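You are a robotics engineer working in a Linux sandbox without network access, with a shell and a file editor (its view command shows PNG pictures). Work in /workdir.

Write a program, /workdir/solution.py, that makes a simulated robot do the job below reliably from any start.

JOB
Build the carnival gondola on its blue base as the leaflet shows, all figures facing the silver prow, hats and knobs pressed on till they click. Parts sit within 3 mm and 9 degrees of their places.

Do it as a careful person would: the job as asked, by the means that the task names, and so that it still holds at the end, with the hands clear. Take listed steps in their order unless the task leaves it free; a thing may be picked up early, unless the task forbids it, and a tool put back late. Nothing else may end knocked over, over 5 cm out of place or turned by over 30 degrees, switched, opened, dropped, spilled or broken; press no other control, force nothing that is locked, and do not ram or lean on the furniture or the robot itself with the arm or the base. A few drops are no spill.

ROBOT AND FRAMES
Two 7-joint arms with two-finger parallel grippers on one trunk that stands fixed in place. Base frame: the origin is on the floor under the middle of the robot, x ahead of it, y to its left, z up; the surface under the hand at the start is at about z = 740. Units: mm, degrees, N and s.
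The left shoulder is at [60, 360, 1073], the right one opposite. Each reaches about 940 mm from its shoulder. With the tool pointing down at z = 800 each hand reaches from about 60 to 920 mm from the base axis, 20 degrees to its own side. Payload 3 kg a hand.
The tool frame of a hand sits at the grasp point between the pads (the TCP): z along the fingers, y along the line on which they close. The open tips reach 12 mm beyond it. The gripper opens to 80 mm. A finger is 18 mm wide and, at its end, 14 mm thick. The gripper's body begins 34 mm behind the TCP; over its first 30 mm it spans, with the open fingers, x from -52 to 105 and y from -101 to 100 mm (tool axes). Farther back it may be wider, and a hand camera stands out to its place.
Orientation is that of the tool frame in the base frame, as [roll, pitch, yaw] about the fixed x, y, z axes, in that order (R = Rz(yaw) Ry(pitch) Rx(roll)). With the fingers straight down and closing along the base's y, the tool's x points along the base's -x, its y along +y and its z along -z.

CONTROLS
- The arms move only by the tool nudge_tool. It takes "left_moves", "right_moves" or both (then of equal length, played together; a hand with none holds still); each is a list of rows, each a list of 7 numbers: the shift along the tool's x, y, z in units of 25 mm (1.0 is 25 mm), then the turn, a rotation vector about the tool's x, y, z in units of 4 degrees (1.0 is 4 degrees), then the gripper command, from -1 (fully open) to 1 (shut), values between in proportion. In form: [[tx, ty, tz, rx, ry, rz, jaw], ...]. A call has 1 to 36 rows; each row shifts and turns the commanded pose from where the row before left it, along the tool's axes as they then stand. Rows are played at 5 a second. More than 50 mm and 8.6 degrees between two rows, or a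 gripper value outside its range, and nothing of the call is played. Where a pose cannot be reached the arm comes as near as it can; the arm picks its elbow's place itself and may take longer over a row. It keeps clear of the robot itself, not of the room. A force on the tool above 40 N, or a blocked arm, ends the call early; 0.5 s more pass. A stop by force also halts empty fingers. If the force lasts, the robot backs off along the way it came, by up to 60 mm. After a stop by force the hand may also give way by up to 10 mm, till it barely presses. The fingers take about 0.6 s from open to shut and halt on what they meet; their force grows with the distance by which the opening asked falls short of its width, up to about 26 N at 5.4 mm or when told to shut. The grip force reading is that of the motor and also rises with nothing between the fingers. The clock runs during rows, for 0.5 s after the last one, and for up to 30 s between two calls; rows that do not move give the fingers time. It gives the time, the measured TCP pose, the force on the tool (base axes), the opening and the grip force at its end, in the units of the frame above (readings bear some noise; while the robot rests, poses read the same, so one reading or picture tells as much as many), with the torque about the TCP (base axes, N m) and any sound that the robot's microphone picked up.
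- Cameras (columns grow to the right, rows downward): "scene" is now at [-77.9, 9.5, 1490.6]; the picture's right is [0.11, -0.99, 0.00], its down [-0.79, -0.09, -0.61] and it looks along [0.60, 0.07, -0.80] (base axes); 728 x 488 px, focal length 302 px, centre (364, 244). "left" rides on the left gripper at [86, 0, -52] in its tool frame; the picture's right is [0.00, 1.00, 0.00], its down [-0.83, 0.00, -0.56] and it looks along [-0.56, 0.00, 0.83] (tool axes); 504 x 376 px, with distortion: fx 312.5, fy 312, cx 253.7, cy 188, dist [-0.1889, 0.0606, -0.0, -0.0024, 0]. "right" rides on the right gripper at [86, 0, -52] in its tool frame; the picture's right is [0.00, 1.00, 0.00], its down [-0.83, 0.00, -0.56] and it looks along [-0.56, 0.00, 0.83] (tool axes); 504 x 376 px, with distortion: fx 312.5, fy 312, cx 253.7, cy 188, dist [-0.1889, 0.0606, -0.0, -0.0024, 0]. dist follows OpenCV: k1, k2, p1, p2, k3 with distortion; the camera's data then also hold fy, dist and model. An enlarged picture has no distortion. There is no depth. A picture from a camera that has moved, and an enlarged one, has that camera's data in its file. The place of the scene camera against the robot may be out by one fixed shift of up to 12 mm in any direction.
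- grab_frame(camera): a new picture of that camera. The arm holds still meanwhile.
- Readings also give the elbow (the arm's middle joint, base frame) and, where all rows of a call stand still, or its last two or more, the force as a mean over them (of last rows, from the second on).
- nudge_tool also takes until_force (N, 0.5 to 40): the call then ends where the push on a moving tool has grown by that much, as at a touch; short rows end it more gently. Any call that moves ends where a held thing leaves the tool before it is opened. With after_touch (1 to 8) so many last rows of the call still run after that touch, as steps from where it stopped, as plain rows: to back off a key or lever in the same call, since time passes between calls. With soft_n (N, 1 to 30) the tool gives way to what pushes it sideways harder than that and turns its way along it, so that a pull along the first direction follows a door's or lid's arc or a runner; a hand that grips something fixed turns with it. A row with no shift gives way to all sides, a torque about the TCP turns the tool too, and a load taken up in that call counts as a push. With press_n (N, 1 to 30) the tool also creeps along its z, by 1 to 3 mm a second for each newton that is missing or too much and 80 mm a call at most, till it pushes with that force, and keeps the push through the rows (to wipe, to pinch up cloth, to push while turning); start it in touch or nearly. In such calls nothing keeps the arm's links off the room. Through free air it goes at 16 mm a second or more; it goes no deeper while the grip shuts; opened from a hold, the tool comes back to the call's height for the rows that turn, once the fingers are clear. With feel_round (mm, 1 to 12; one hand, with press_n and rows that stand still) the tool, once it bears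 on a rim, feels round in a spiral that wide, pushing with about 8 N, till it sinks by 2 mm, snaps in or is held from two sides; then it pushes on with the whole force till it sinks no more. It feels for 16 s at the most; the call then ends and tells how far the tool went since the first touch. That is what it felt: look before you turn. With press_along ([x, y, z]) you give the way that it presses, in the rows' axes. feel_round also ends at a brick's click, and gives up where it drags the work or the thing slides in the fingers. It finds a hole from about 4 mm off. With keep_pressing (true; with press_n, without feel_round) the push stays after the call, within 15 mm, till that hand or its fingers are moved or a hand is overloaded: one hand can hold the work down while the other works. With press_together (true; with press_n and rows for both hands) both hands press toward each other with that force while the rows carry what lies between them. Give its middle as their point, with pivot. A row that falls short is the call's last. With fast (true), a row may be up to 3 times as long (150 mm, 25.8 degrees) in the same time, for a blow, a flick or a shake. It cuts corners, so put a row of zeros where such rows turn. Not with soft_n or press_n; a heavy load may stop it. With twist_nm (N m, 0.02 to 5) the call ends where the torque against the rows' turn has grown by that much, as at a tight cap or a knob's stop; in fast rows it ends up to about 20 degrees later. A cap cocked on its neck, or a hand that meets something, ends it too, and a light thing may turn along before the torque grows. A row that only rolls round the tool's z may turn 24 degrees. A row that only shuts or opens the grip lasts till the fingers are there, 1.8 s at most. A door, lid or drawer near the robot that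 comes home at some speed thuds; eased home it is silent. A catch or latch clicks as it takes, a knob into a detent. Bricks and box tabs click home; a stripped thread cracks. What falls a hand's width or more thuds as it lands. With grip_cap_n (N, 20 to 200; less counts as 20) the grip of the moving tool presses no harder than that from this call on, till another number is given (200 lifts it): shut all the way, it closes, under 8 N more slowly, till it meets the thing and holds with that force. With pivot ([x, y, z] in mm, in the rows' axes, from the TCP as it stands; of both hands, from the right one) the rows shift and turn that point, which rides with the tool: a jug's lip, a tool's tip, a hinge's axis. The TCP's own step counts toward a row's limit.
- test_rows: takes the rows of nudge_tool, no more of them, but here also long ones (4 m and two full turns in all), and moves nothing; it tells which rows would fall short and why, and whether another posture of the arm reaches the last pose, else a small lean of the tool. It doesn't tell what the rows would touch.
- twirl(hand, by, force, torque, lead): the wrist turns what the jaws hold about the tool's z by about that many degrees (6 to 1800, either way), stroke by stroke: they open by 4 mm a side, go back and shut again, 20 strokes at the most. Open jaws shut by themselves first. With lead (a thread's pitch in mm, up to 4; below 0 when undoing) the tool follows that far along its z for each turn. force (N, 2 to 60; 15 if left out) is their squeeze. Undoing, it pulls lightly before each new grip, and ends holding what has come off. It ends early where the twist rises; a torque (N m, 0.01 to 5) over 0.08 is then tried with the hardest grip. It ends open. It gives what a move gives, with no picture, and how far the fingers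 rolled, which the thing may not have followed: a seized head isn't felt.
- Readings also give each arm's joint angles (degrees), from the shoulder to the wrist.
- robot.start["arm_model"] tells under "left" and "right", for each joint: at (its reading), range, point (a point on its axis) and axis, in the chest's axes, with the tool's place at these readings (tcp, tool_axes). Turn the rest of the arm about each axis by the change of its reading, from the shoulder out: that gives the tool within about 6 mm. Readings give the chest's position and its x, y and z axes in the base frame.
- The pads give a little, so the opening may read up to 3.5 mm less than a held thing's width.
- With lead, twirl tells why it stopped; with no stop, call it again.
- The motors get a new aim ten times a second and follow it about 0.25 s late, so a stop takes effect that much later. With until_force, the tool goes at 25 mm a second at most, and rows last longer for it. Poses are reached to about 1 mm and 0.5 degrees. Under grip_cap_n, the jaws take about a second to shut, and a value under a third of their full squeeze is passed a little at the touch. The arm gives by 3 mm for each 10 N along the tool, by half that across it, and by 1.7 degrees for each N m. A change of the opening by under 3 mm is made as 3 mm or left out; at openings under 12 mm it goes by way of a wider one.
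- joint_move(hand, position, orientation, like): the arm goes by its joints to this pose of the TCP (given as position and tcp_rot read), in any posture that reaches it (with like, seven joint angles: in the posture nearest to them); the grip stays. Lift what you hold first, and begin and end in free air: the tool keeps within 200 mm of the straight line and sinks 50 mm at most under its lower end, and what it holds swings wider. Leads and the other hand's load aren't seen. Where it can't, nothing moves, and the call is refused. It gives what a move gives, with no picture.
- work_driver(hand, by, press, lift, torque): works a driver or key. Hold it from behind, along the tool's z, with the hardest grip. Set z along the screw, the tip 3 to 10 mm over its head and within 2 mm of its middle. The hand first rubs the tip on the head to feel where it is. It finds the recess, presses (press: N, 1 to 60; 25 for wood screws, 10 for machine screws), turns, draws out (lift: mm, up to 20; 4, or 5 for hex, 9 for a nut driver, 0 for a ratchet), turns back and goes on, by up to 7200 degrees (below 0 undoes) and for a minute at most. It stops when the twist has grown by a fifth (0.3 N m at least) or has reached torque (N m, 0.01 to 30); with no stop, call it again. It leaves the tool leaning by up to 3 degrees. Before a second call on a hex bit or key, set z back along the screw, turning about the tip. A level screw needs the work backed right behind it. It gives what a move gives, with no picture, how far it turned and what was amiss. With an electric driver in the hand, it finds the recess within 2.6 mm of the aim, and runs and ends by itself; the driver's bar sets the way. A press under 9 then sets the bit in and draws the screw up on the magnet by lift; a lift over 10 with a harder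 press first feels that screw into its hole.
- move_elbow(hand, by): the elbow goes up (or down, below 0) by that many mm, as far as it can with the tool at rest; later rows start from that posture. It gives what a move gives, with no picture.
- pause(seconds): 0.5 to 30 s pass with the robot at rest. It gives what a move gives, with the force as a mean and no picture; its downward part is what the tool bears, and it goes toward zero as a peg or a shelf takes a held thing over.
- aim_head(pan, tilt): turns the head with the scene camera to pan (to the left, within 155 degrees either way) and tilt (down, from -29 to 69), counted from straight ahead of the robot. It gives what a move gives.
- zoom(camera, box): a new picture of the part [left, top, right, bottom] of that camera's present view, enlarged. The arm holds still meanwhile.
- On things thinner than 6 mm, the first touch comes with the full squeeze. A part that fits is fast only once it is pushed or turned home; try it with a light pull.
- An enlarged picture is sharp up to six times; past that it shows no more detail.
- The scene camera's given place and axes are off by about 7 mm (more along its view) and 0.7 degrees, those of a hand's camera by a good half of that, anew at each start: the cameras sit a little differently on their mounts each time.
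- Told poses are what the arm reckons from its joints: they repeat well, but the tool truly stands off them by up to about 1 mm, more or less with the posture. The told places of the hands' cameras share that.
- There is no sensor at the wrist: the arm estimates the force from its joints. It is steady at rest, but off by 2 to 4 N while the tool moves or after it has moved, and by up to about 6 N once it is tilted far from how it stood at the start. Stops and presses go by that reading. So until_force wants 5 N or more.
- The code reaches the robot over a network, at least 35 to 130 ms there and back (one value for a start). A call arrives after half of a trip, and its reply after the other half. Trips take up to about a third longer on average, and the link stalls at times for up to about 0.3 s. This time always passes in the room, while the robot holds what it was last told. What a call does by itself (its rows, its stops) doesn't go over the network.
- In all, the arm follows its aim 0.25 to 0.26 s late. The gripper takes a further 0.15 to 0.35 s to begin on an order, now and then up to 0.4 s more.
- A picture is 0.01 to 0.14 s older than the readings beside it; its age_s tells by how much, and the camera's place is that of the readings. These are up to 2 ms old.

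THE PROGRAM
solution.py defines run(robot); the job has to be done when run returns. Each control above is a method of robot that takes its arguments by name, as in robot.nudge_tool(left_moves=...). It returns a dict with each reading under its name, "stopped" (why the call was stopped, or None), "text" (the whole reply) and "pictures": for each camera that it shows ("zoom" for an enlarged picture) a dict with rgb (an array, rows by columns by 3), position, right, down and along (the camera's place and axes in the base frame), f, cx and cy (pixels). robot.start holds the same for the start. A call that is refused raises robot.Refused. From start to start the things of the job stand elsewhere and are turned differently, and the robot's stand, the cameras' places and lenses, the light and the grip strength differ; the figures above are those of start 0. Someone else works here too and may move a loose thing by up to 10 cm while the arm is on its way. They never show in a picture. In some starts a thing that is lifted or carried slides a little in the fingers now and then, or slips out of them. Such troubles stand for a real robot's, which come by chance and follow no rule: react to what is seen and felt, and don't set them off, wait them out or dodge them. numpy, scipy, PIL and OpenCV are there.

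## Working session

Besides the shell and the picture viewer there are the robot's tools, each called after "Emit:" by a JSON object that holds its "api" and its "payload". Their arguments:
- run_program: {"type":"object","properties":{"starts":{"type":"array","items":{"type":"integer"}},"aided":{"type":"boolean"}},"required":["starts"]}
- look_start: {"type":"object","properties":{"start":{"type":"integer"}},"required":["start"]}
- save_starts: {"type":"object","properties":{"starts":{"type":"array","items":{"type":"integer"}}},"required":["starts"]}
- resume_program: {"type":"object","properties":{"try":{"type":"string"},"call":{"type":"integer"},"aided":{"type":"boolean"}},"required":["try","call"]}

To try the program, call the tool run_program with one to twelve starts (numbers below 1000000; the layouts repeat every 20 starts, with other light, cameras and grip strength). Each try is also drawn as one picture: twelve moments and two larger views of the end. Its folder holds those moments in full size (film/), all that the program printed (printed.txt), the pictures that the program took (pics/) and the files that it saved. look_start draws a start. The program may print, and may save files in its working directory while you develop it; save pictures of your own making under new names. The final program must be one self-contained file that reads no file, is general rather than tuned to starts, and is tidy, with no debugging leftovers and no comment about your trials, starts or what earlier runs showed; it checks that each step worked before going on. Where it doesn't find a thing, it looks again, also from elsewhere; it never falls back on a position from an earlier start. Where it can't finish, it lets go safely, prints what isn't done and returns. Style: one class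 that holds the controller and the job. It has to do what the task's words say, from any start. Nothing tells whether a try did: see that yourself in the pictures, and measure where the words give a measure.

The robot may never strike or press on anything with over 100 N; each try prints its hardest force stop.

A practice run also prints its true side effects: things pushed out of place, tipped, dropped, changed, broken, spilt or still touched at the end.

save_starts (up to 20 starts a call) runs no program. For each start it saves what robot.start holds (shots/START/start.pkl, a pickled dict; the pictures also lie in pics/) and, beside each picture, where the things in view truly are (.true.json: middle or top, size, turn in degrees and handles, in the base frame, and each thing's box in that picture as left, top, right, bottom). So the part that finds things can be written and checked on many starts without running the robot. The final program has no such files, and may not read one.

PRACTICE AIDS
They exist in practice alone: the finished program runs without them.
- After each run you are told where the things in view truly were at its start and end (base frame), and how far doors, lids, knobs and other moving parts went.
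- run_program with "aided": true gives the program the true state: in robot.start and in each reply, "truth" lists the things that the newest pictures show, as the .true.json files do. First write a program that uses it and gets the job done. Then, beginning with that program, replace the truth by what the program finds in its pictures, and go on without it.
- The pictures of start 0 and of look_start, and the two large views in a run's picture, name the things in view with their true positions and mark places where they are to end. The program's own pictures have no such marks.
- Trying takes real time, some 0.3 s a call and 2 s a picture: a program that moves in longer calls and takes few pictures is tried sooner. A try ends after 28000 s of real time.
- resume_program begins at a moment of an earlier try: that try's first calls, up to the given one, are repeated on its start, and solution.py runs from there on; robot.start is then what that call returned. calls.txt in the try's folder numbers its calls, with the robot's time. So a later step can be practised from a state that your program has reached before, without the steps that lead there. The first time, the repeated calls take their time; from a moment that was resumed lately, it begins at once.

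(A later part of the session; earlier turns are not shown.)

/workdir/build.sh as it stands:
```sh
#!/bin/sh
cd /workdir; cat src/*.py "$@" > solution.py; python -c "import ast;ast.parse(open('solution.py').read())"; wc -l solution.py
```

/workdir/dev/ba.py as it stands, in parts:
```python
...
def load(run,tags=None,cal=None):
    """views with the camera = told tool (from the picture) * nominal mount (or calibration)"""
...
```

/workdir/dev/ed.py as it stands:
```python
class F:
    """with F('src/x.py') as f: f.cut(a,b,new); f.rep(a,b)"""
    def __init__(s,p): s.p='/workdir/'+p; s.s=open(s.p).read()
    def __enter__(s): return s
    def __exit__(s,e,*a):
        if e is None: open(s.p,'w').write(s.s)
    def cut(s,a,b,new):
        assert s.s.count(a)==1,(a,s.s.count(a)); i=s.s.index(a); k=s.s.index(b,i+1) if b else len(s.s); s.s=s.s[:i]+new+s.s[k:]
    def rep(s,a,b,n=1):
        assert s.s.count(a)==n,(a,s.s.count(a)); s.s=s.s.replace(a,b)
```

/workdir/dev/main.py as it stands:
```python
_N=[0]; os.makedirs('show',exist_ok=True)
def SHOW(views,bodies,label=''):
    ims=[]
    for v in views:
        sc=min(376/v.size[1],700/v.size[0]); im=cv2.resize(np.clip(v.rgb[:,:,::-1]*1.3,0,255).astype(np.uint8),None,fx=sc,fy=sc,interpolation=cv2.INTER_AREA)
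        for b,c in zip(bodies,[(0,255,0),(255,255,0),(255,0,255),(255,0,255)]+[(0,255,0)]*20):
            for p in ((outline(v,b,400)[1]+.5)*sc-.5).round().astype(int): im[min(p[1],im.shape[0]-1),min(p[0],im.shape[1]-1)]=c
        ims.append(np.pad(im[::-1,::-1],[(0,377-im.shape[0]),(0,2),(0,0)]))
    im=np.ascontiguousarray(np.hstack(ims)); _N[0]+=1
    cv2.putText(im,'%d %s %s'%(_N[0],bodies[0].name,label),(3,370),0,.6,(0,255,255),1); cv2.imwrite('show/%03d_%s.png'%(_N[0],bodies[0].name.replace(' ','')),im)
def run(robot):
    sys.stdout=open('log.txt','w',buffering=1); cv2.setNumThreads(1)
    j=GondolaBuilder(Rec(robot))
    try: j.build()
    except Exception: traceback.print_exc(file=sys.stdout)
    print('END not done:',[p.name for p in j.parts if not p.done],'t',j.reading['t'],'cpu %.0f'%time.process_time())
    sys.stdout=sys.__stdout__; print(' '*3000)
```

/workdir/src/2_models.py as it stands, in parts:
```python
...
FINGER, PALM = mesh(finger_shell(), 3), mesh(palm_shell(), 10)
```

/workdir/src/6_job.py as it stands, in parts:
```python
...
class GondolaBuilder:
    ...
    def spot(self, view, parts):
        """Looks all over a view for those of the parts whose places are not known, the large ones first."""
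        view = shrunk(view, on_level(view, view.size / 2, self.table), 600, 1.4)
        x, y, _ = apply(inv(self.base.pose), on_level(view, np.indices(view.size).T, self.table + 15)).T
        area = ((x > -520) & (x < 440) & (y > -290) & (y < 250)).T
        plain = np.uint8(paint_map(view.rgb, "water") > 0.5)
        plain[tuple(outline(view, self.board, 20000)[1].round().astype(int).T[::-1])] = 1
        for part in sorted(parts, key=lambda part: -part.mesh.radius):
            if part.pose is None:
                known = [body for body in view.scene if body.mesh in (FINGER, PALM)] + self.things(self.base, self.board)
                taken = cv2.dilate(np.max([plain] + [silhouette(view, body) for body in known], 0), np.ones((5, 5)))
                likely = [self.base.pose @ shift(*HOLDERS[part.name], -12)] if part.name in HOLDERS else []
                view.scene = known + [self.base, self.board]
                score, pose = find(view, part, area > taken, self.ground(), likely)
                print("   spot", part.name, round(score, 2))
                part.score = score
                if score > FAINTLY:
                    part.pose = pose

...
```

```bash
cd /workdir && cat src/3_vision.py src/3b_search.py
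```

```text
# ------------------------------------------------------------------------------------------ vision
# A view is a picture with its camera. A body is a mesh with a pose.

TONES = np.array([[1 / 3, 1 / 3, 1 / 3], [1.0, -1.0, 0.0], [0.4, 0.4, -0.8]])  # brightness, redness, yellowness


def make_view(rgb, camera, f, centre, scene=(), **more):
    """scene lists the bodies that may hide things in this view."""
    tones = cv2.transform(cv2.GaussianBlur(rgb.astype(np.float32), (0, 0), 0.8), TONES)
    grain = np.median(np.linalg.norm(tones[::4, 2:] - tones[::4, :-2], axis=2)) / 2
    return Record(rgb=rgb, tones=tones, grain=grain, camera=camera, f=f, centre=centre, size=np.array(rgb.shape[1::-1]),
                  scene=scene, **more)


def told_camera(picture):
    axes = np.transpose([picture["right"], picture["down"], picture["along"]])
    return frame(Rotation.from_matrix(axes).as_matrix(), picture["position"])


def body_at(body, pose):
    return Record(name=body.name, mesh=body.mesh, pose=pose)


def middle_of(body):
    return apply(body.pose, body.mesh.middle)


def around(body, margin):
    """Points that enclose a body with a margin."""
    return (apply(body.pose, body.mesh.corners)[:, None] + margin * np.r_[np.eye(3), -np.eye(3)]).reshape(-1, 3)


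def project(view, points):
    local = apply(inv(view.camera), points)
    return local[..., :2] / np.maximum(local[..., 2:], 1.0) * view.f + view.centre


def in_picture(view, pixels, border=3):
    return np.all((pixels > border) & (pixels < view.size - 1 - border), axis=-1)


def on_level(view, pixels, z):
    """Where the rays through these pixels meet the level z."""
    flat = (np.asarray(pixels, float) - view.centre) / view.f
    rays = np.concatenate([flat, np.ones_like(flat[..., :1])], -1) @ view.camera[:3, :3].T
    return view.camera[:3, 3] + rays * (z - view.camera[2, 3]) / rays[..., 2:]


def hidden(eye, points, bodies, depth=0.7):
    """Which of the points lie behind one of the bodies, as seen from the eye."""
    covered = np.zeros(len(points), bool)
    if not len(points):
        return covered
    ahead = unit(points.mean(0) - eye)
    across = unit(np.cross(ahead, [0.36, 0.8, 0.48]))
    axes = np.array([across, np.cross(ahead, across), ahead]).T
    local = (points - eye) @ axes
    spots = local[:, :2] / local[:, 2:]
    rays, reach = unit(local), np.linalg.norm(local, axis=1)
    for body in bodies:
        middle = (apply(body.pose, body.mesh.middle) - eye) @ axes
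        nearest = rays * np.clip(rays @ middle, 0, reach)[:, None]
        asked = np.flatnonzero(~covered & (np.linalg.norm(nearest - middle, axis=1) < body.mesh.radius))
        if not len(asked):
            continue
        corners = (apply(body.pose, body.mesh.corners) - eye) @ axes
        nearness = 1 / np.maximum(corners[:, 2], 1.0)
        flat, nearness = (corners[:, :2] * nearness[:, None])[body.mesh.faces], nearness[body.mesh.faces]
        area = cross2(flat[:, 1] - flat[:, 0], flat[:, 2] - flat[:, 0])
        front = (area < -1e-12) & (nearness.max(1) < 1)
        flat, nearness, area = flat[front], nearness[front], area[front]
        low, high, (x, y) = flat.min(1), flat.max(1), spots[asked].T[:, :, None]
        point, face = np.nonzero((x > low[:, 0]) & (x < high[:, 0]) & (y > low[:, 1]) & (y < high[:, 1]))
        point = asked[point]
        spokes = flat[face] - spots[point, None]
        shares = cross2(np.roll(spokes, -1, 1), np.roll(spokes, -2, 1)) / area[face, None]
        before = (shares * nearness[face]).sum(1) * (local[point, 2] - depth) > 1
        covered[point[before & (shares > 1e-4).all(1)]] = True
    return covered


def scene_with(scene, body):
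    return [body] + [other for other in scene if other.name != body.name and other.pose is not None]


def outline(view, body, count):
    """Points on the edges of a body that the view should show, their pixels and the edges' normals there."""
    shape, eye = body.mesh, view.camera[:3, 3]
    sight = unit(apply(inv(body.pose), eye) - shape.corners[shape.faces[:, 0]])
    one, other = ((shape.normals * sight).sum(1) > 0)[shape.sides.T]
    drawn = np.all(shape.paints[shape.sides] != "plain", axis=1)
    ends = apply(body.pose, shape.corners[shape.edges[drawn & ((one != other) | (shape.sharp & one))]])
    spans = ends[:, 1] - ends[:, 0]
    lengths = np.linalg.norm(np.cross(spans, unit(ends.mean(1) - eye)), axis=1) + 1e-9
    pixel = max(np.linalg.norm(middle_of(body) - eye) - shape.radius / 2, 80) / view.f
    marks = np.arange(pixel / 2, lengths.sum(), max(2 * pixel, lengths.sum() / 20000))
    edge = np.searchsorted(np.cumsum(lengths), marks)
    points = ends[edge, 1] - spans[edge] * ((np.cumsum(lengths)[edge] - marks) / lengths[edge])[:, None]
    keep = np.flatnonzero(in_picture(view, project(view, points)))
    keep = keep[np.linspace(0, len(keep) - 1, min(count, len(keep))).astype(int)]
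    keep = keep[~hidden(eye, points[keep], scene_with(view.scene, body))]
    pixels = project(view, points[keep])
    tangents = unit(project(view, points[keep] + unit(spans[edge[keep]])) - pixels)
    return points[keep], pixels, tangents[:, ::-1] * [1, -1]


def nearest_edges(view, pixels, normals, reach):
    """How far along each normal the picture has an edge (pixels), and how clear it is (0 to 1)."""
    steps = np.arange(-np.ceil(reach) - 2, np.ceil(reach) + 2.5)
    tangents = normals[:, ::-1] * [1, -1]
    strips = []
    for side in (-3, -1.5, 0, 1.5, 3):
        at = ((pixels + side * tangents)[:, None] + steps[:, None] * normals[:, None]).astype(np.float32)
        strips.append(cv2.remap(view.tones, at, None, cv2.INTER_LINEAR, borderMode=cv2.BORDER_REPLICATE))
    profile = np.mean(strips, 0)
    slope = np.linalg.norm(profile[:, 2:] - profile[:, :-2], axis=2) / 2
    askew = np.linalg.norm(strips[3] - strips[1], axis=2)[:, 2:-2] / 3
    before, here, after = slope[:, :-2], slope[:, 1:-1], slope[:, 2:]
    strength = np.maximum(here - askew - 0.5 * view.grain, 0) * ((here >= before) & (here > after))
    clear = strength / (strength + 0.01 * (profile[:, 2:-2, 0] + 24))
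    offsets = steps[2:-2] + np.clip(0.5 * (before - after) / np.minimum(before - 2 * here + after, -1e-9), -0.5, 0.5)
    best = np.argmax(clear * np.exp(-(offsets / reach) ** 2), axis=1)
    rows = np.arange(len(best))
    return offsets[rows, best], clear[rows, best]


def scale_at(view, point):
    """Pixels for each mm."""
    return view.f / apply(inv(view.camera), point)[..., 2]


def edge_equations(view, body, centre, reach):
    """Linear equations for the twist of a body about a centre that lays its edges on the picture's."""
    points, pixels, normals = outline(view, body, 400)
    if len(points) < 4:
        return np.zeros((0, 6)), np.zeros(0), np.zeros(0), 1.0
    scales = scale_at(view, points)
    reach = max(reach * np.median(scales), 1.6)
    offsets, clear = nearest_edges(view, pixels, normals, reach)
    radial = ((pixels - view.centre) * normals).sum(1) / view.f
    pull = np.c_[normals, -radial] @ view.camera[:3, :3].T * scales[:, None]
    return np.c_[pull, np.cross(points - centre, pull)], offsets, clear, reach


def leeway(mm, degrees):
    """The expected error of a pose, along and about the base axes."""
    return np.r_[np.broadcast_to(mm, 3), np.radians(np.broadcast_to(degrees, 3))]


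def fit(views, loose, stands=(), landmarks=lambda view: [], reaches=(2.0, 1.2, 0.7, 0.4, 0.25, 0.25)):
    """Moves bodies and cameras till the meshes lie on the edges in the views.

    loose lists (body, leeway). stands lists (views, leeway) for views whose cameras may move as one.
    landmarks gives the bodies in a view whose poses are sure. Edges are looked for within the reaches (mm).
    """
    bodies = [body for body, _ in loose]
    centre = middle_of((bodies + landmarks(views[0]))[0])
    slots = {id(view): len(loose) + k for k, (group, _) in enumerate(stands) for view in group}
    prior = np.concatenate([slack for _, slack in [*loose, *stands]]) ** -2.0
    sights = [(view, k, body) for view in views for k, body in enumerate(bodies + landmarks(view))]
    moved = np.zeros(len(prior))
    for reach in reaches:
        rows, offsets, trust, widths = [], [], [], []
        for view, k, body in sights:
            slopes, offset, clear, width = edge_equations(view, body, centre, reach)
            row = np.zeros((len(offset), len(prior) // 6, 6))
            if k < len(loose):
                row[:, k] = slopes
            if id(view) in slots:
                row[:, slots[id(view)]] = -slopes
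            rows.append(row.reshape(len(offset), len(prior)))
            offsets.append(offset)
            trust.append(clear ** 2)
            widths.append(np.full(len(offset), width))
        rows, offsets, trust, widths = map(np.concatenate, (rows, offsets, trust, widths))
        step = np.zeros(len(prior))
        for narrowing in (1.0, 0.8, 0.6, 0.5, 0.5):
            weights = 0.5 * trust / (1 + ((offsets - rows @ step) / (narrowing * widths)) ** 2) ** 2
            information = rows.T @ (rows * weights[:, None]) + np.diag(prior)
            step = np.linalg.solve(information, rows.T @ (weights * offsets) - prior * moved)
        moved += step
        for (body, _), twist in zip(loose, step.reshape(-1, 6)):
            body.pose = twisted(body.pose, twist, centre)
        for view in views:
            if id(view) in slots:
                view.camera = twisted(view.camera, step.reshape(-1, 6)[slots[id(view)]], centre)


# ------------------------------------------------------------------------------------------ search

# The least and the most hue (degrees), saturation and value that each paint shows.
PAINTS = {
    "black": ((-180, 0.00, 0), (180, 0.30, 58)), "white": ((-180, 0.00, 80), (180, 0.22, 255)),
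    "gold": ((32, 0.62, 60), (50, 1.00, 255)), "silver": ((-180, 0.00, 70), (180, 0.42, 255)),
    "red": ((-6, 0.55, 35), (10, 1.00, 255)), "blue": ((-145, 0.55, 35), (-125, 1.00, 255)),
    "pink": ((-26, 0.48, 50), (-10, 0.75, 255)), "purple": ((-105, 0.38, 25), (-70, 0.85, 255)),
    "skin": ((20, 0.22, 90), (38, 0.45, 255)), "hair": ((0, 0.20, 20), (32, 0.55, 68)),
    "straw": ((39, 0.36, 90), (52, 0.58, 255)), "oak": ((28, 0.53, 50), (37, 0.75, 255)),
    "water": ((-164, 0.45, 50), (-148, 0.90, 255)),
}
STRIPES = {"red stripes": "red", "blue stripes": "blue"}


def paint_map(rgb, paint):
    """How well each pixel goes with a paint, from 0 to 1."""
    if paint in STRIPES:
        return np.maximum(paint_map(rgb, STRIPES[paint]), 0.7 * paint_map(rgb, "white"))
    colours = cv2.cvtColor(rgb.astype(np.float32), cv2.COLOR_RGB2HSV)
    colours[..., 0] = (colours[..., 0] + 180) % 360 - 180
    off = (colours - colours.clip(*np.float32(PAINTS[paint]))) / np.float32([6, 0.09, 18])
    return np.exp(-(off ** 2).sum(-1))


def paints_of(body):
    return sorted(set(body.mesh.paints) & {*PAINTS, *STRIPES})


def paint_spots(view, body, count):
    """Pixels where the view should show the body's paints, and these paints."""
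    shape, eye = body.mesh, view.camera[:3, 3]
    faces, spots = shape.skin_faces[:4 * count], shape.skin[:4 * count]
    facing = (shape.normals[faces] * unit(apply(inv(body.pose), eye) - spots)).sum(1) > 0.35
    keep = np.flatnonzero(facing & np.isin(shape.paints[faces], [*PAINTS, *STRIPES]))[:count]
    points = apply(body.pose, spots[keep])
    seen = in_picture(view, project(view, points)) & ~hidden(eye, points, scene_with(view.scene, body), 0.2)
    return project(view, points[seen]), shape.paints[faces[keep[seen]]]


def shrunk(view, middle, radius, density):
    """The part of a view round a point, with no more than so many pixels for each mm."""
    factor = min(1.0, density / scale_at(view, middle))
    corners = project(view, middle + radius * np.array(list(itertools.product((-1, 1), repeat=3))))
    low = corners.min(0).clip(0, view.size - 12 / factor).clip(0).astype(int)
    high = np.maximum(corners.max(0), low + 12 / factor).astype(int)
    rgb = cv2.resize(view.rgb[low[1]:high[1], low[0]:high[0]], None, fx=factor, fy=factor, interpolation=cv2.INTER_AREA)
    eye = view.camera[:3, 3]
    near = [body for body in view.scene if body.pose is not None and np.linalg.norm(
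        np.cross(middle_of(body) - eye, unit(middle - eye))) < body.mesh.radius + radius]
    return make_view(rgb, view.camera, view.f * factor, (view.centre - low + 0.5) * factor - 0.5, near)


def edge_maps(view):
    """How clear an edge there is at or beside each pixel, for eight directions."""
    across, down = cv2.Sobel(view.tones, -1, 1, 0) / 8, cv2.Sobel(view.tones, -1, 0, 1) / 8
    slopes = np.array([np.linalg.norm(across * np.cos(a) + down * np.sin(a), axis=2)
                       for a in np.arange(8, dtype=np.float32) * np.pi / 8])
    strength = np.maximum(slopes - np.roll(slopes, 4, 0) - 0.5 * view.grain, 0)
    return strength / (strength + 0.04 * (view.tones[..., 0] + 24))


def best(scored):
    return max(scored, key=lambda entry: entry[0])


def grid(step, *reaches):
    """Offsets along the three axes, up to the reaches either way."""
    steps = [step * np.arange(-(reach // step), reach // step + 1) for reach in reaches]
    return np.stack(np.meshgrid(*steps), -1).reshape(-1, 3)


def density_for(body):
    """The pixels for each mm at which a body is searched for."""
    return max(20 / body.mesh.radius, 0.9 if body.mesh.radius < 100 else 0.35)


def seek(views, body, poses, offsets, density):
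    """Shifts each pose by the offset with which the body best matches the views. Returns (score, pose), best first."""
    middles = np.array([apply(pose, body.mesh.middle) for pose in poses])
    middle = middles.mean(0)
    radius = body.mesh.radius + np.abs(middles - middle).max() + np.abs(offsets).max()
    paints = paints_of(body)
    scores = np.zeros((len(poses), len(offsets)), np.float32)
    for view in views:
        view = shrunk(view, middle, radius, density)
        layers = np.array([*edge_maps(view), *(paint_map(view.rgb, paint) for paint in paints)], np.float32)
        moves = (project(view, middle + offsets) - project(view, middle)).round().astype(int)
        border = np.abs(moves).max()
        layers = np.pad(layers, [(0, 0), (border, border), (border, border)])
        strides = [1, layers.shape[2]]
        moves, move_of = np.unique(moves @ strides, return_inverse=True)

        def response(pixels, layer):
            cells = (pixels.round().astype(int) + border) @ strides + layer * layers[0].size
            return layers.take(cells[:, None] + moves).sum(0) / (len(cells) + 6)

        for k, pose in enumerate(poses):
            _, pixels, normals = outline(view, body_at(body, pose), 110)
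            edges = response(pixels, np.round(np.arctan2(normals[:, 1], normals[:, 0]) * 8 / np.pi).astype(int) % 8)
            pixels, names = paint_spots(view, body_at(body, pose), 70)
            scores[k] += np.sqrt(edges * response(pixels, 8 + np.searchsorted(paints, names)))[move_of]
    best = scores.max(1) / len(views)
    return [(best[k], shift(*offsets[scores[k].argmax()]) @ poses[k]) for k in np.argsort(-best)]


def edge_match(view, body):
    """The share of the body's edges that the view shows where they should be."""
    points, pixels, normals = outline(view, body, 500)
    if not len(points):
        return 0.0
    tolerance = max(1.0, 0.3 * np.median(scale_at(view, points)))
    offsets, clear = nearest_edges(view, pixels, normals, 1.5 * tolerance)
    return (clear * np.exp(-(offsets / tolerance) ** 2)).sum() / (len(points) + 10)


def paint_match(view, body):
    pixels, names = paint_spots(view, body, 200)
    colours = view.rgb[tuple(pixels.round().astype(int).T[::-1])]
    return sum(paint_map(colours[None, names == paint], paint).sum() for paint in set(names)) / (len(names) + 4)


def likeness(views, part, pose):
    """How well the views show a body where it is thought to be; 1 is what is usual for it."""
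    body = body_at(part, pose)
    return np.mean([edge_match(view, body) * paint_match(view, body) ** 0.4 for view in views]) / part.usual


def distinct(directions, degrees, symmetry):
    """Thins out directions in the frame of a part that looks the same after so many turns about z."""
    turns = np.array([turn(z=360 * k / symmetry)[:3, :3] for k in range(symmetry)])
    kept, taken = [], np.zeros((0, 3))
    for direction in directions:
        if np.all(taken @ direction < np.cos(np.radians(degrees))):
            kept.append(direction)
            taken = np.r_[taken, turns @ direction]
    return kept


def resting_sides(part):
    """The directions in a part that can point down while it lies on a table."""
    hull, weight = ConvexHull(part.mesh.corners), part.mesh.skin.mean(0)
    normals, heights = hull.equations[:, :3], -hull.equations @ np.r_[weight, 1]
    feet = np.c_[weight + normals * heights[:, None], np.ones(len(heights))]
    stable = np.flatnonzero((feet @ hull.equations.T).max(1) < 0.05)
    return distinct([-UP, *normals[stable[np.argsort(heights[stable])]]], 50, part.symmetry)


def all_sides(part):
    levels, turns = np.linspace(-1, 1, 600), 2.4 * np.arange(600)
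    rims = np.sqrt(1 - levels ** 2)
    return distinct(np.c_[rims * np.cos(turns), rims * np.sin(turns), levels], 21, part.symmetry)


def attitudes(part, middle, sides, density):
    """Poses about a middle with each of the sides down, turned about the vertical in steps of a few pixels."""
    step = np.degrees(4.5 / (part.mesh.radius * density))
    poses = []
    for side in sides:
        laid = frame(Rotation.align_vectors([-UP], [side])[0].as_matrix()) @ shift(*-part.mesh.middle)
        ways = np.arange(0, 360 / part.symmetry if abs(side[2]) > 0.999 else 360, step)
        poses += [shift(*middle) @ turn(z=way) @ laid for way in ways]
    return poses


def spins(part, pose):
    """The poses in which a part looks the same."""
    return [pose @ turn(z=360 * k / part.symmetry) for k in range(part.symmetry)]


def offset_from(part, pose, goal):
    """How far a part's pose is from a goal, in mm at its middle and in degrees."""
    middle = shift(*part.mesh.middle * ([1, 1, 1] if part.symmetry == 1 else UP))
    mm, degrees = min((gap(same @ middle, goal @ middle) for same in spins(part, pose)), key=lambda pair: pair[1])
    return mm, angle(pose[:3, 2], goal[:3, 2]) if part.symmetry == ROUND else degrees


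def fitted(views, part, ranked, count):
    """Fits the first few of the ranked poses that differ. Returns (likeness, pose) for each."""
    tried, found = [], []
    for _, pose in ranked:
        if len(tried) < count and all(np.any(np.greater(offset_from(part, pose, other), (5, 22))) for other in tried):
            tried.append(pose)
            guess, own = body_at(part, pose), [copy.copy(view) for view in views]
            stands = [([view], STAND) for view in own if len(own) > 1]
            fit(own, [(guess, leeway(4, 12))], stands, reaches=np.geomspace(2.5 / density_for(part), 0.25, 9))
            found.append((likeness(own, part, guess.pose), guess.pose))
    return found


def above_ground(part, pose, ground):
    """The share of a part that is not sunk in a relief; what plugs into a hole does not count."""
    points = apply(pose, part.mesh.skin[part.mesh.skin[:, 2] >= part.depth * (part.name in HOLDERS)])
    return np.mean(points[:, 2] > height_at(ground, points) - 1.8)


def recognise(views, part, reach, ground):
    """The likeness and the pose of a part that is within reach of where it is thought to be, however it lies."""
    middle, fine = middle_of(part), density_for(part)
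    found = []

    def try_out(poses, reach, density, count):
        ranked = seek(views, part, poses, grid(1.2 / density, reach, reach, reach), density)
        found.extend((score * above_ground(part, pose, ground) ** 3, pose) for score, pose in fitted(views, part, ranked, count))

    try_out([part.pose], reach, fine, 1)
    for sides, density in ((resting_sides, fine), (all_sides, np.sqrt(fine * 8 / part.mesh.radius))):
        if best(found)[0] < CLEARLY + 0.1 * (sides is resting_sides):
            try_out(attitudes(part, middle, sides(part), density), reach, density, 5)
    if part.symmetry != ROUND:
        try_out([best(found)[1] @ turn(z=way) for way in range(0, 360 // part.symmetry, 6)], 0.7 / fine, 2 * fine, 3)
    return best(found)


def silhouette(view, body):
    mask = np.zeros(view.size[::-1], np.uint8)
    for triangle in project(view, apply(body.pose, body.mesh.corners))[body.mesh.faces].clip(-1e4, 1e4):
        cv2.fillConvexPoly(mask, triangle.round().astype(np.int32), 1)
    return mask


def sightings(view, part, free):
    """The pixels, among the free ones, round which the view has most of a part's paints and of edges."""
    names, amounts = np.unique(part.mesh.paints[part.mesh.skin_faces], return_counts=True)
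    blur = 0.3 * part.mesh.radius * scale_at(view, on_level(view, view.size / 2, TABLE))

    def share(layer):
        return cv2.GaussianBlur(np.float32(layer * free), (0, 0), blur)

    signs = share(edge_maps(view).max(0) ** 2)
    for name, amount in zip(names, amounts / amounts.sum()):
        if name in paints_of(part):
            signs *= (0.02 + share(paint_map(view.rgb, STRIPES.get(name, name)))) ** amount
    for _ in range(5):
        pixel = cv2.minMaxLoc(signs)[3]
        cv2.circle(signs, pixel, int(3.5 * blur), 0, -1)
        yield pixel


def grounded(view, body, ground):
    """The body's pose, moved along the line of sight till it rests on a relief."""
    middle = middle_of(body)
    moves = np.arange(-80, 80)[:, None] * unit(middle - view.camera[:3, 3])
    lowest = apply(body.pose, body.mesh.corners)[:, 2].min()
    return shift(*moves[np.argmax(lowest + moves[:, 2] < height_at(ground, middle + moves))]) @ body.pose


def find(view, part, free, ground, likely):
    """The likeness and the pose of what is most like a part, at the likely poses or on the free pixels of a view."""
    density, reach = density_for(part), 4 + 0.4 * part.mesh.radius
    found = [(0.0, None)]
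    for pose in likely:
        found += fitted([view], part, seek([view], part, [pose], grid(1 / density, 5, 5, 0), density), 1)
    for pixel in sightings(view, part, free):
        if best(found)[0] > (CLEARLY + FAIRLY) / 2:
            break
        poses = attitudes(part, on_level(view, pixel, TABLE + 25), resting_sides(part), density)
        ranked = seek([view], part, poses, grid(1 / density, reach, reach, 0), density)
        found += [(score, grounded(view, body_at(part, pose), ground)) for score, pose in fitted([view], part, ranked, 3)]
    return best(found)


def blue_slab(view):
    """The pose of the blue patch that is most like the base in size, but for a half turn."""
    mask = cv2.morphologyEx(np.uint8(paint_map(view.rgb, "water") > 0.4), cv2.MORPH_CLOSE, np.ones((3, 3)))
    slabs = [cv2.minAreaRect(on_level(view, pixels[:, 0], TABLE + 27)[:, :2].astype(np.float32))
             for pixels in cv2.findContours(mask, cv2.RETR_EXTERNAL, cv2.CHAIN_APPROX_SIMPLE)[0]]
    slabs = [(abs(max(size) - 350) + abs(min(size) - 130), *centre, way + 90 * (size[0] < size[1]))
             for centre, size, way in slabs]
    misfit, x, y, way = min(slabs, default=(np.inf, 0, 0, 0))
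    return shift(x, y, TABLE + 27) @ turn(z=way) if misfit < 70 else None


TABLE = 740.0
STAND = leeway(0.6, 0.1)
CLEARLY, FAIRLY, FAINTLY = 0.8, 0.6, 0.42
```

```bash
cd /workdir && cat src/4_arm.py
```

```text
# -------------------------------------------------------------------------------------------- arms
# These functions take many poses, or many rows of joint angles, at once.

DOWN = np.diag([-1.0, 1.0, -1.0, 1.0])
MOUNT = frame(np.array([[0, 1, 0], [-0.8271, 0, -0.56205], [-0.56205, 0, 0.8271]]).T, (86.3, 0, -51.8))


def make_arm(model, chest):
    axes = unit(model["axis"]) @ chest[:3, :3].T
    skews = np.cross(np.eye(3), axes[:, None])
    tool = chest @ frame(Rotation.from_matrix(np.transpose(model["tool_axes"])).as_matrix(), model["tcp"])
    return Record(zero=np.radians(model["at"]), limits=np.radians(model["range"]), axes=axes, skews=skews,
                  squares=skews @ skews, points=apply(chest, model["point"]), tool=tool)


def times(matrices, vectors):
    return (matrices @ vectors[..., None])[..., 0]


def forward(arm, joints):
    """The tool's poses, and a point on each joint's axis with its direction."""
    change = (joints - arm.zero)[..., None, None]
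    links = np.tile(np.eye(4), (len(joints), 7, 1, 1))
    links[..., :3, :3] += np.sin(change) * arm.skews + (1 - np.cos(change)) * arm.squares
    links[..., :3, 3] = arm.points - times(links[..., :3, :3], arm.points)
    for k in range(1, 7):
        links[:, k] = links[:, k - 1] @ links[:, k]
    turns = links[..., :3, :3]
    return links[:, 6] @ arm.tool, times(turns, arm.points) + links[..., :3, 3], times(turns, arm.axes)


def strain(arm, joints):
    """How far each joint is from where it is at ease: upper arm unrolled, all well inside their ranges."""
    low, high = arm.limits.T
    return 4 * (joints - np.clip(joints, low + 0.4, high - 0.4)) + joints * [0, 0, 1, 0, 0.15, 0, 0]


def postures(arm, poses, joints=None):
    """Joint angles that reach the poses with the elbow up, and how awkward they are (infinite if out of reach)."""
    poses = np.asarray(poses)
    low, high = arm.limits.T + [[0.1], [-0.1]]
    low[3] = np.radians(36)

    def miss(tools):
        turns = Rotation.from_matrix(poses[:, :3, :3] @ tools[:, :3, :3].swapaxes(1, 2)).as_rotvec()
        return np.c_[(poses[:, :3, 3] - tools[:, :3, 3]) / 300, turns]

    ease = 0.3 if joints is None else 0.0
    if joints is None:
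        wrists = poses[:, :3, 3] - 200 * poses[:, :3, 2] - arm.points[0]
        joints = np.tile([0, 0.2, 0, 2.0, 0, 0.95, -0.8], (len(poses), 1))
        joints[:, 0] = np.arctan2(wrists[:, 1], wrists[:, 0]) * np.sign(arm.axes[0, 2])
        tools, _, axes = forward(arm, joints)
        joints[:, 6] += (miss(tools)[:, 3:] * axes[:, 6]).sum(1)
    for step in range(28):
        joints = np.clip(joints, low, high)
        tools, points, axes = forward(arm, joints)
        error = miss(tools)
        slopes = np.concatenate([np.cross(axes, tools[:, None, :3, 3] - points) / 300, axes], 2)
        change = -strain(arm, joints) * ease * (step < 18)
        rest = error - times(slopes.swapaxes(1, 2), change)
        change += (slopes @ np.linalg.solve(slopes.swapaxes(1, 2) @ slopes + 1e-3 * np.eye(6), rest[..., None]))[..., 0]
        joints = joints + change / np.maximum(1.0, np.abs(change).max(1, keepdims=True) / 0.5)
    awkward = (strain(arm, joints) ** 2).sum(1) + 0.04 * (joints[:, 6] - arm.limits[6].mean()) ** 2
    awkward += 6 * np.maximum(1.0 - joints[:, 3], 0) ** 2 + 2 * np.maximum(0.3 - joints[:, 5], 0) ** 2
    return joints, np.where((np.abs(error).max(1) < 2e-3) & (np.abs(joints[:, 2]) < 1.1), awkward, np.inf)


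def arm_balls(arm, joints):
    """Centres and radii of balls that enclose the arm and, last of all, the hand."""
    tools, points, axes = forward(arm, joints)
    shoulder, upper, elbow, wrist, flange = points[:, [0, 2, 3, 4, 6]].swapaxes(0, 1)
    back, outward, up = np.sign(arm.points[0, 1]) * axes[:, 4:].swapaxes(0, 1)
    balls = [(shoulder, 100), ((shoulder + upper) / 2, 80), (upper, 90), (elbow, 105), (wrist + 270 * back, 70),
             (wrist + 180 * back - 15 * outward, 75), (wrist + 90 * back - 65 * outward, 65), (wrist, 60),
             (wrist - 75 * outward, 65), (flange + 150 * up, 58), (flange + 95 * up, 60)]
    for x, y, z, radius in ((0, 40, -130, 58), (0, -40, -130, 58), (0, 0, -65, 58), (0, 68, -67, 50),
                            (0, -68, -67, 50), (85, 0, -66, 32), (0, 36, -12, 36), (0, -36, -12, 36)):
        balls.append((tools[:, :3] @ [x, y, z, 1.0], radius))
    return np.stack([centre for centre, _ in balls], 1), np.array([radius for _, radius in balls])


def arm_gaps(arm, joints, other_arm, other_joints):
    """The room that each posture leaves to the other arm."""
    centres, radii = arm_balls(arm, joints)
    others, other_radii = arm_balls(other_arm, other_joints[None])
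    return (np.linalg.norm(centres[:, :, None] - others, axis=3) - radii[:, None] - other_radii).min((1, 2))


# --------------------------------------------------------------------------------------- clearance
# A relief gives the height of things over each square mm of the table. What lies above it is clear,
# and so is the way straight up from there.

RELIEF_CORNER, RELIEF_SIZE = np.array([0, -800]), np.array([1200, 1600])


def relief_patch(body):
    """The corner and the heights of the relief of one body."""
    triangles = apply(body.pose, body.mesh.corners)[body.mesh.faces]
    normals = body.mesh.normals @ body.pose[:3, :3].T
    corner = np.floor(triangles[..., :2].min((0, 1))).astype(int) - 32
    heights = np.zeros(np.ceil(triangles[..., :2].max((0, 1))).astype(int) + 33 - corner, np.float32)
    for triangle, normal in zip(triangles - [*corner, 0], normals):
        if normal[2] > 0.02:
            cells = np.round(triangle[:, :2]).astype(np.int32)
            low, high = cells.min(0), cells.max(0) + 1
            inside = cv2.fillConvexPoly(np.zeros(high - low, np.uint8), (cells - low)[:, ::-1], 1)
            x, y = np.ogrid[low[0]:high[0], low[1]:high[1]]
            z = (normal @ triangle[0] - normal[0] * x - normal[1] * y) / normal[2]
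            window = heights[low[0]:high[0], low[1]:high[1]]
            window[:] = np.maximum(window, inside * z.clip(triangle[:, 2].min(), triangle[:, 2].max()))
    return corner, heights


def relief(bodies, margin, floor):
    """The relief of the bodies over a floor, each widened by a margin."""
    heights = np.full(RELIEF_SIZE, floor, np.float32)
    disc = (np.hypot(*np.mgrid[-margin:margin + 1, -margin:margin + 1]) < margin + 0.3).astype(np.uint8)
    for body in bodies:
        if getattr(body, "patch_pose", None) is not body.pose:
            body.patch_corner, bare = relief_patch(body)
            body.patch_pose, body.patches = body.pose, {0: bare}
        if margin not in body.patches:
            body.patches[margin] = cv2.dilate(body.patches[0], disc)
        patch, start = body.patches[margin], body.patch_corner - RELIEF_CORNER
        low, high = np.maximum(start, 0), np.minimum(start + patch.shape, RELIEF_SIZE)
        if np.all(high > low):
            window = heights[tuple(map(slice, low, high))]
            np.maximum(window, patch[tuple(map(slice, low - start, high - start))], out=window)
    return heights


def height_at(heights, points):
    x, y = (np.clip((points[..., k] - (RELIEF_CORNER[k] - 0.5)).astype(np.int32), 0, RELIEF_SIZE[k] - 1) for k in (0, 1))
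    return heights[x, y]


def sunk(heights, poses, points):
    """How deep the points, taken to each of the poses, dip into a relief; below 0 they are clear by so much."""
    clouds = (apply(pose, points) for pose in poses)
    return np.array([(height_at(heights, cloud) - cloud[:, 2]).max() for cloud in clouds])


def arm_sunk(heights, arm, joints):
    centres, radii = arm_balls(arm, joints)
    spokes = np.r_[circle(0.8, -0.6, sides=8), [-UP]]
    cloud = centres[:, 3:11, None] + radii[3:11, None, None] * spokes
    return (height_at(heights, cloud) - cloud[..., 2]).max((1, 2))


def probes(shape, spacing):
    """Points along the sharp edges of a mesh and over its faces."""
    edges = shape.corners[shape.edges[shape.sharp]]
    along = [np.linspace(a, b, 2 + int(np.linalg.norm(b - a) / spacing)) for a, b in edges]
    return np.unique(np.vstack([shape.skin, shape.corners, *along]).round(1), axis=0)


def finger_poses(width):
    return [turn(z=side) @ shift(y=width / 2) for side in (0, 180)]


@functools.lru_cache
def finger_probes(width):
    return np.vstack([apply(pose, FINGER_PROBES) for pose in finger_poses(width)])


FINGER_PROBES, PALM_PROBES = probes(FINGER, 2.5), probes(PALM, 7)
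```

```bash
cd /workdir && python - <<'E'
exec(open('dev/ed.py').read())
with F('src/6_job.py') as f:
    f.rep("if body.mesh in (FINGER, PALM)]","if body.mesh is FINGER or body.mesh is PALM]")
E
./build.sh dev/rec.py dev/main.py; ls shots | head -30; ls shots/0 shots/0/pics; python - <<'E'
import json,glob
for k in range(20):
    fs=glob.glob('/workdir/shots/%d/pics/*scene*.true.json'%k)
    d=json.load(open(fs[0]))
    things=d if isinstance(d,list) else d.get('things',d)
    if k==0: print(str(things)[:600])
    out=[]
    for t in things:
        n=t.get('name')
        if not any(w in n for w in ('hull','seat','figure','comb','curl','oar','lantern','pole','hat','knob')):
            out.append((n,[round(x) for x in (t.get('middle') or t.get('top'))],[round(x) for x in t.get('size',[])]))
    print(k,out)
E
```

```text
1728 solution.py
0
1
10
11
12
13
14
15
16
17
18
19
2
3
4
5
6
7
8
9
shots/0:
pics
start.pkl

shots/0/pics:
000_left.json
000_left.png
000_left.true.json
000_right.json
000_right.png
000_right.true.json
000_scene.json
000_scene.png
000_scene.true.json
[{'name': 'gondola hull', 'centre': [389.0, 73.0, 773.0], 'size': [300.0, 50.0, 43.0], 'yaw': -81.0, 'tilt': 0, 'foot_top_z': [751.0, 794.0], 'box': [307, 259, 415, 278]}, {'name': 'red seat', 'centre': [553.0, 463.0, 766.0], 'size': [30.0, 34.0, 43.0], 'yaw': 57.0, 'tilt': 22, 'foot_top_z': [740.0, 792.0], 'box': [244, 212, 258, 226]}, {'name': 'pink lady figure', 'centre': [377.0, 273.0, 776.0], 'size': [20.0, 20.0, 50.0], 'yaw': -52.0, 'tilt': 0, 'foot_top_z': [751.0, 801.0], 'box': [287, 259, 296, 273]}, {'name': 'purple gentleman figure', 'centre': [634.0, 384.0, 765.0], 'size': [20.0, 20Traceback (most recent call last):
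  File "<stdin>", line 11, in <module>
TypeError: 'NoneType' object is not iterable
```

View /workdir/start0/pics/000_scene.png

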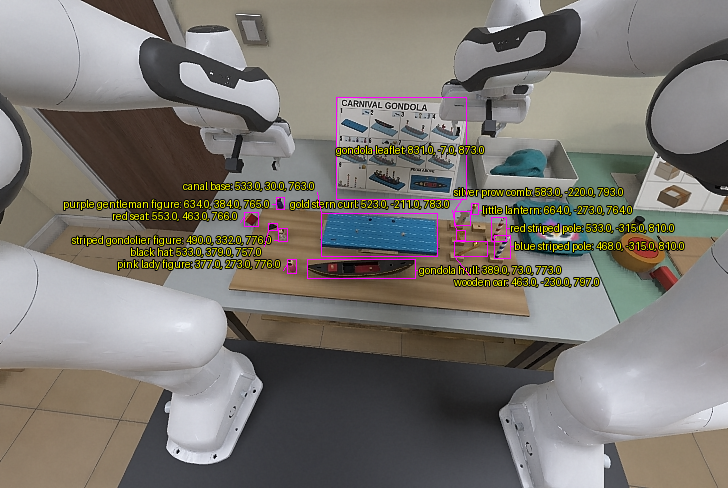

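Emit:
{"api": "run_program", "payload": {"starts": [2,7], "aided": true}}

```text
start 2: the program ran to its end; ended at 971 s after 749 calls; force stops 0; side effects: none; picture: runs/014_start2/film.png
truly, at the start (base frame, mm): gondola hull middle [396.0, -20.0, 773.0], turned -90.0 degrees; red seat middle [417.0, 293.0, 772.0], turned -96.0 degrees; pink lady figure middle [435.0, 333.0, 776.0], turned 91.0 degrees; purple gentleman figure middle [328.0, 161.0, 776.0], turned 84.0 degrees; striped gondolier figure middle [339.0, 77.0, 776.0], turned -129.0 degrees; silver prow comb middle [583.0, -270.0, 793.0], turned -90.0 degrees; gold stern curl middle [523.0, -261.0, 783.0], turned -90.0 degrees; wooden oar middle [463.0, -280.0, 797.0], turned -90.0 degrees; little lantern middle [615.0, -318.0, 775.0], turned -77.0 degrees; red striped pole middle [533.0, -365.0, 810.0], turned -90.0 degrees; blue striped pole middle [468.0, -365.0, 810.0], turned -90.0 degrees; straw hat middle [600.0, 244.0, 756.0], turned 1.0 degrees; black hat middle [533.0, 329.0, 757.0], turned -90.0 degrees; gold knob middle [399.0, -363.0, 758.0], turned 32.0 degrees; gold knob middle [429.0, -255.0, 758.0], turned -157.0 degrees; canal base middle [533.0, -20.0, 763.0], turned -90.0 degrees
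truly, at the end (base frame, mm): gondola hull middle [526.0, -20.0, 789.0], turned -90.0 degrees; red seat middle [526.0, 16.0, 796.0], turned -90.0 degrees; pink lady figure middle [526.0, 13.0, 812.0], turned -90.0 degrees; purple gentleman figure middle [525.0, -48.0, 800.0], turned -91.0 degrees; striped gondolier figure middle [526.0, 60.0, 823.0], turned -90.0 degrees; silver prow comb middle [526.0, -149.0, 827.0], turned -90.0 degrees; gold stern curl middle [526.0, 98.0, 817.0], turned -90.0 degrees; wooden oar middle [487.0, 93.0, 796.0], turned -90.0 degrees; little lantern middle [525.0, -105.0, 807.0], turned -90.0 degrees; red striped pole middle [580.0, 15.0, 809.0], turned -62.0 degrees; blue striped pole middle [580.0, -60.0, 809.0], turned -60.0 degrees; straw hat middle [526.0, 60.0, 847.0], turned -16.0 degrees; black hat middle [525.0, -52.0, 825.0], turned -92.0 degrees; gold knob middle [580.0, -60.0, 868.0], turned -176.0 degrees; folded teal t-shirt middle [613.0, -555.0, 771.0], turned -89.0 degrees; folded teal t-shirt middle [623.0, -551.0, 750.0], turned -91.0 degrees

start 7: the program ran to its end; ended at 1062 s after 787 calls; force stops 0; side effects: none; picture: runs/014_start7/film.png
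truly, at the start (base frame, mm): gondola hull middle [396.0, -20.0, 773.0], turned -90.0 degrees; red seat middle [338.0, 163.0, 772.0], turned -88.0 degrees; pink lady figure middle [408.0, 336.0, 776.0], turned -9.0 degrees; purple gentleman figure middle [509.0, 226.0, 776.0], turned -122.0 degrees; striped gondolier figure middle [534.0, 294.0, 776.0], turned -179.0 degrees; silver prow comb middle [583.0, -269.0, 793.0], turned -90.0 degrees; gold stern curl middle [523.0, -260.0, 783.0], turned -90.0 degrees; wooden oar middle [463.0, -279.0, 797.0], turned -90.0 degrees; little lantern middle [655.0, -231.0, 764.0], turned -178.0 degrees; red striped pole middle [533.0, -365.0, 810.0], turned -90.0 degrees; blue striped pole middle [468.0, -365.0, 810.0], turned -90.0 degrees; straw hat middle [407.0, 259.0, 756.0], turned 175.0 degrees; black hat middle [533.0, 329.0, 757.0], turned -90.0 degrees; gold knob middle [427.0, -267.0, 758.0], turned -88.0 degrees; gold knob middle [546.0, -277.0, 758.0], turned 121.0 degrees; canal base middle [533.0, -20.0, 763.0], turned -90.0 degrees
truly, at the end (base frame, mm): gondola hull middle [526.0, -19.0, 789.0], turned -90.0 degrees; red seat middle [526.0, 18.0, 796.0], turned -90.0 degrees; pink lady figure middle [526.0, 15.0, 812.0], turned -89.0 degrees; purple gentleman figure middle [526.0, -48.0, 800.0], turned -91.0 degrees; striped gondolier figure middle [526.0, 61.0, 823.0], turned -90.0 degrees; silver prow comb middle [525.0, -148.0, 827.0], turned -90.0 degrees; gold stern curl middle [526.0, 99.0, 817.0], turned -90.0 degrees; wooden oar middle [488.0, 93.0, 796.0], turned -90.0 degrees; little lantern middle [526.0, -105.0, 807.0], turned -90.0 degrees; red striped pole middle [580.0, 15.0, 809.0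], turned -57.0 degrees; blue striped pole middle [580.0, -60.0, 809.0], turned -62.0 degrees; straw hat middle [526.0, 61.0, 847.0], turned 145.0 degrees; black hat middle [526.0, -51.0, 825.0], turned -91.0 degrees; gold knob middle [428.0, -267.0, 758.0], turned -7.0 degrees; gold knob middle [547.0, -276.0, 758.0], turned 35.0 degrees; folded teal t-shirt middle [613.0, -554.0, 771.0], turned -89.0 degrees
```

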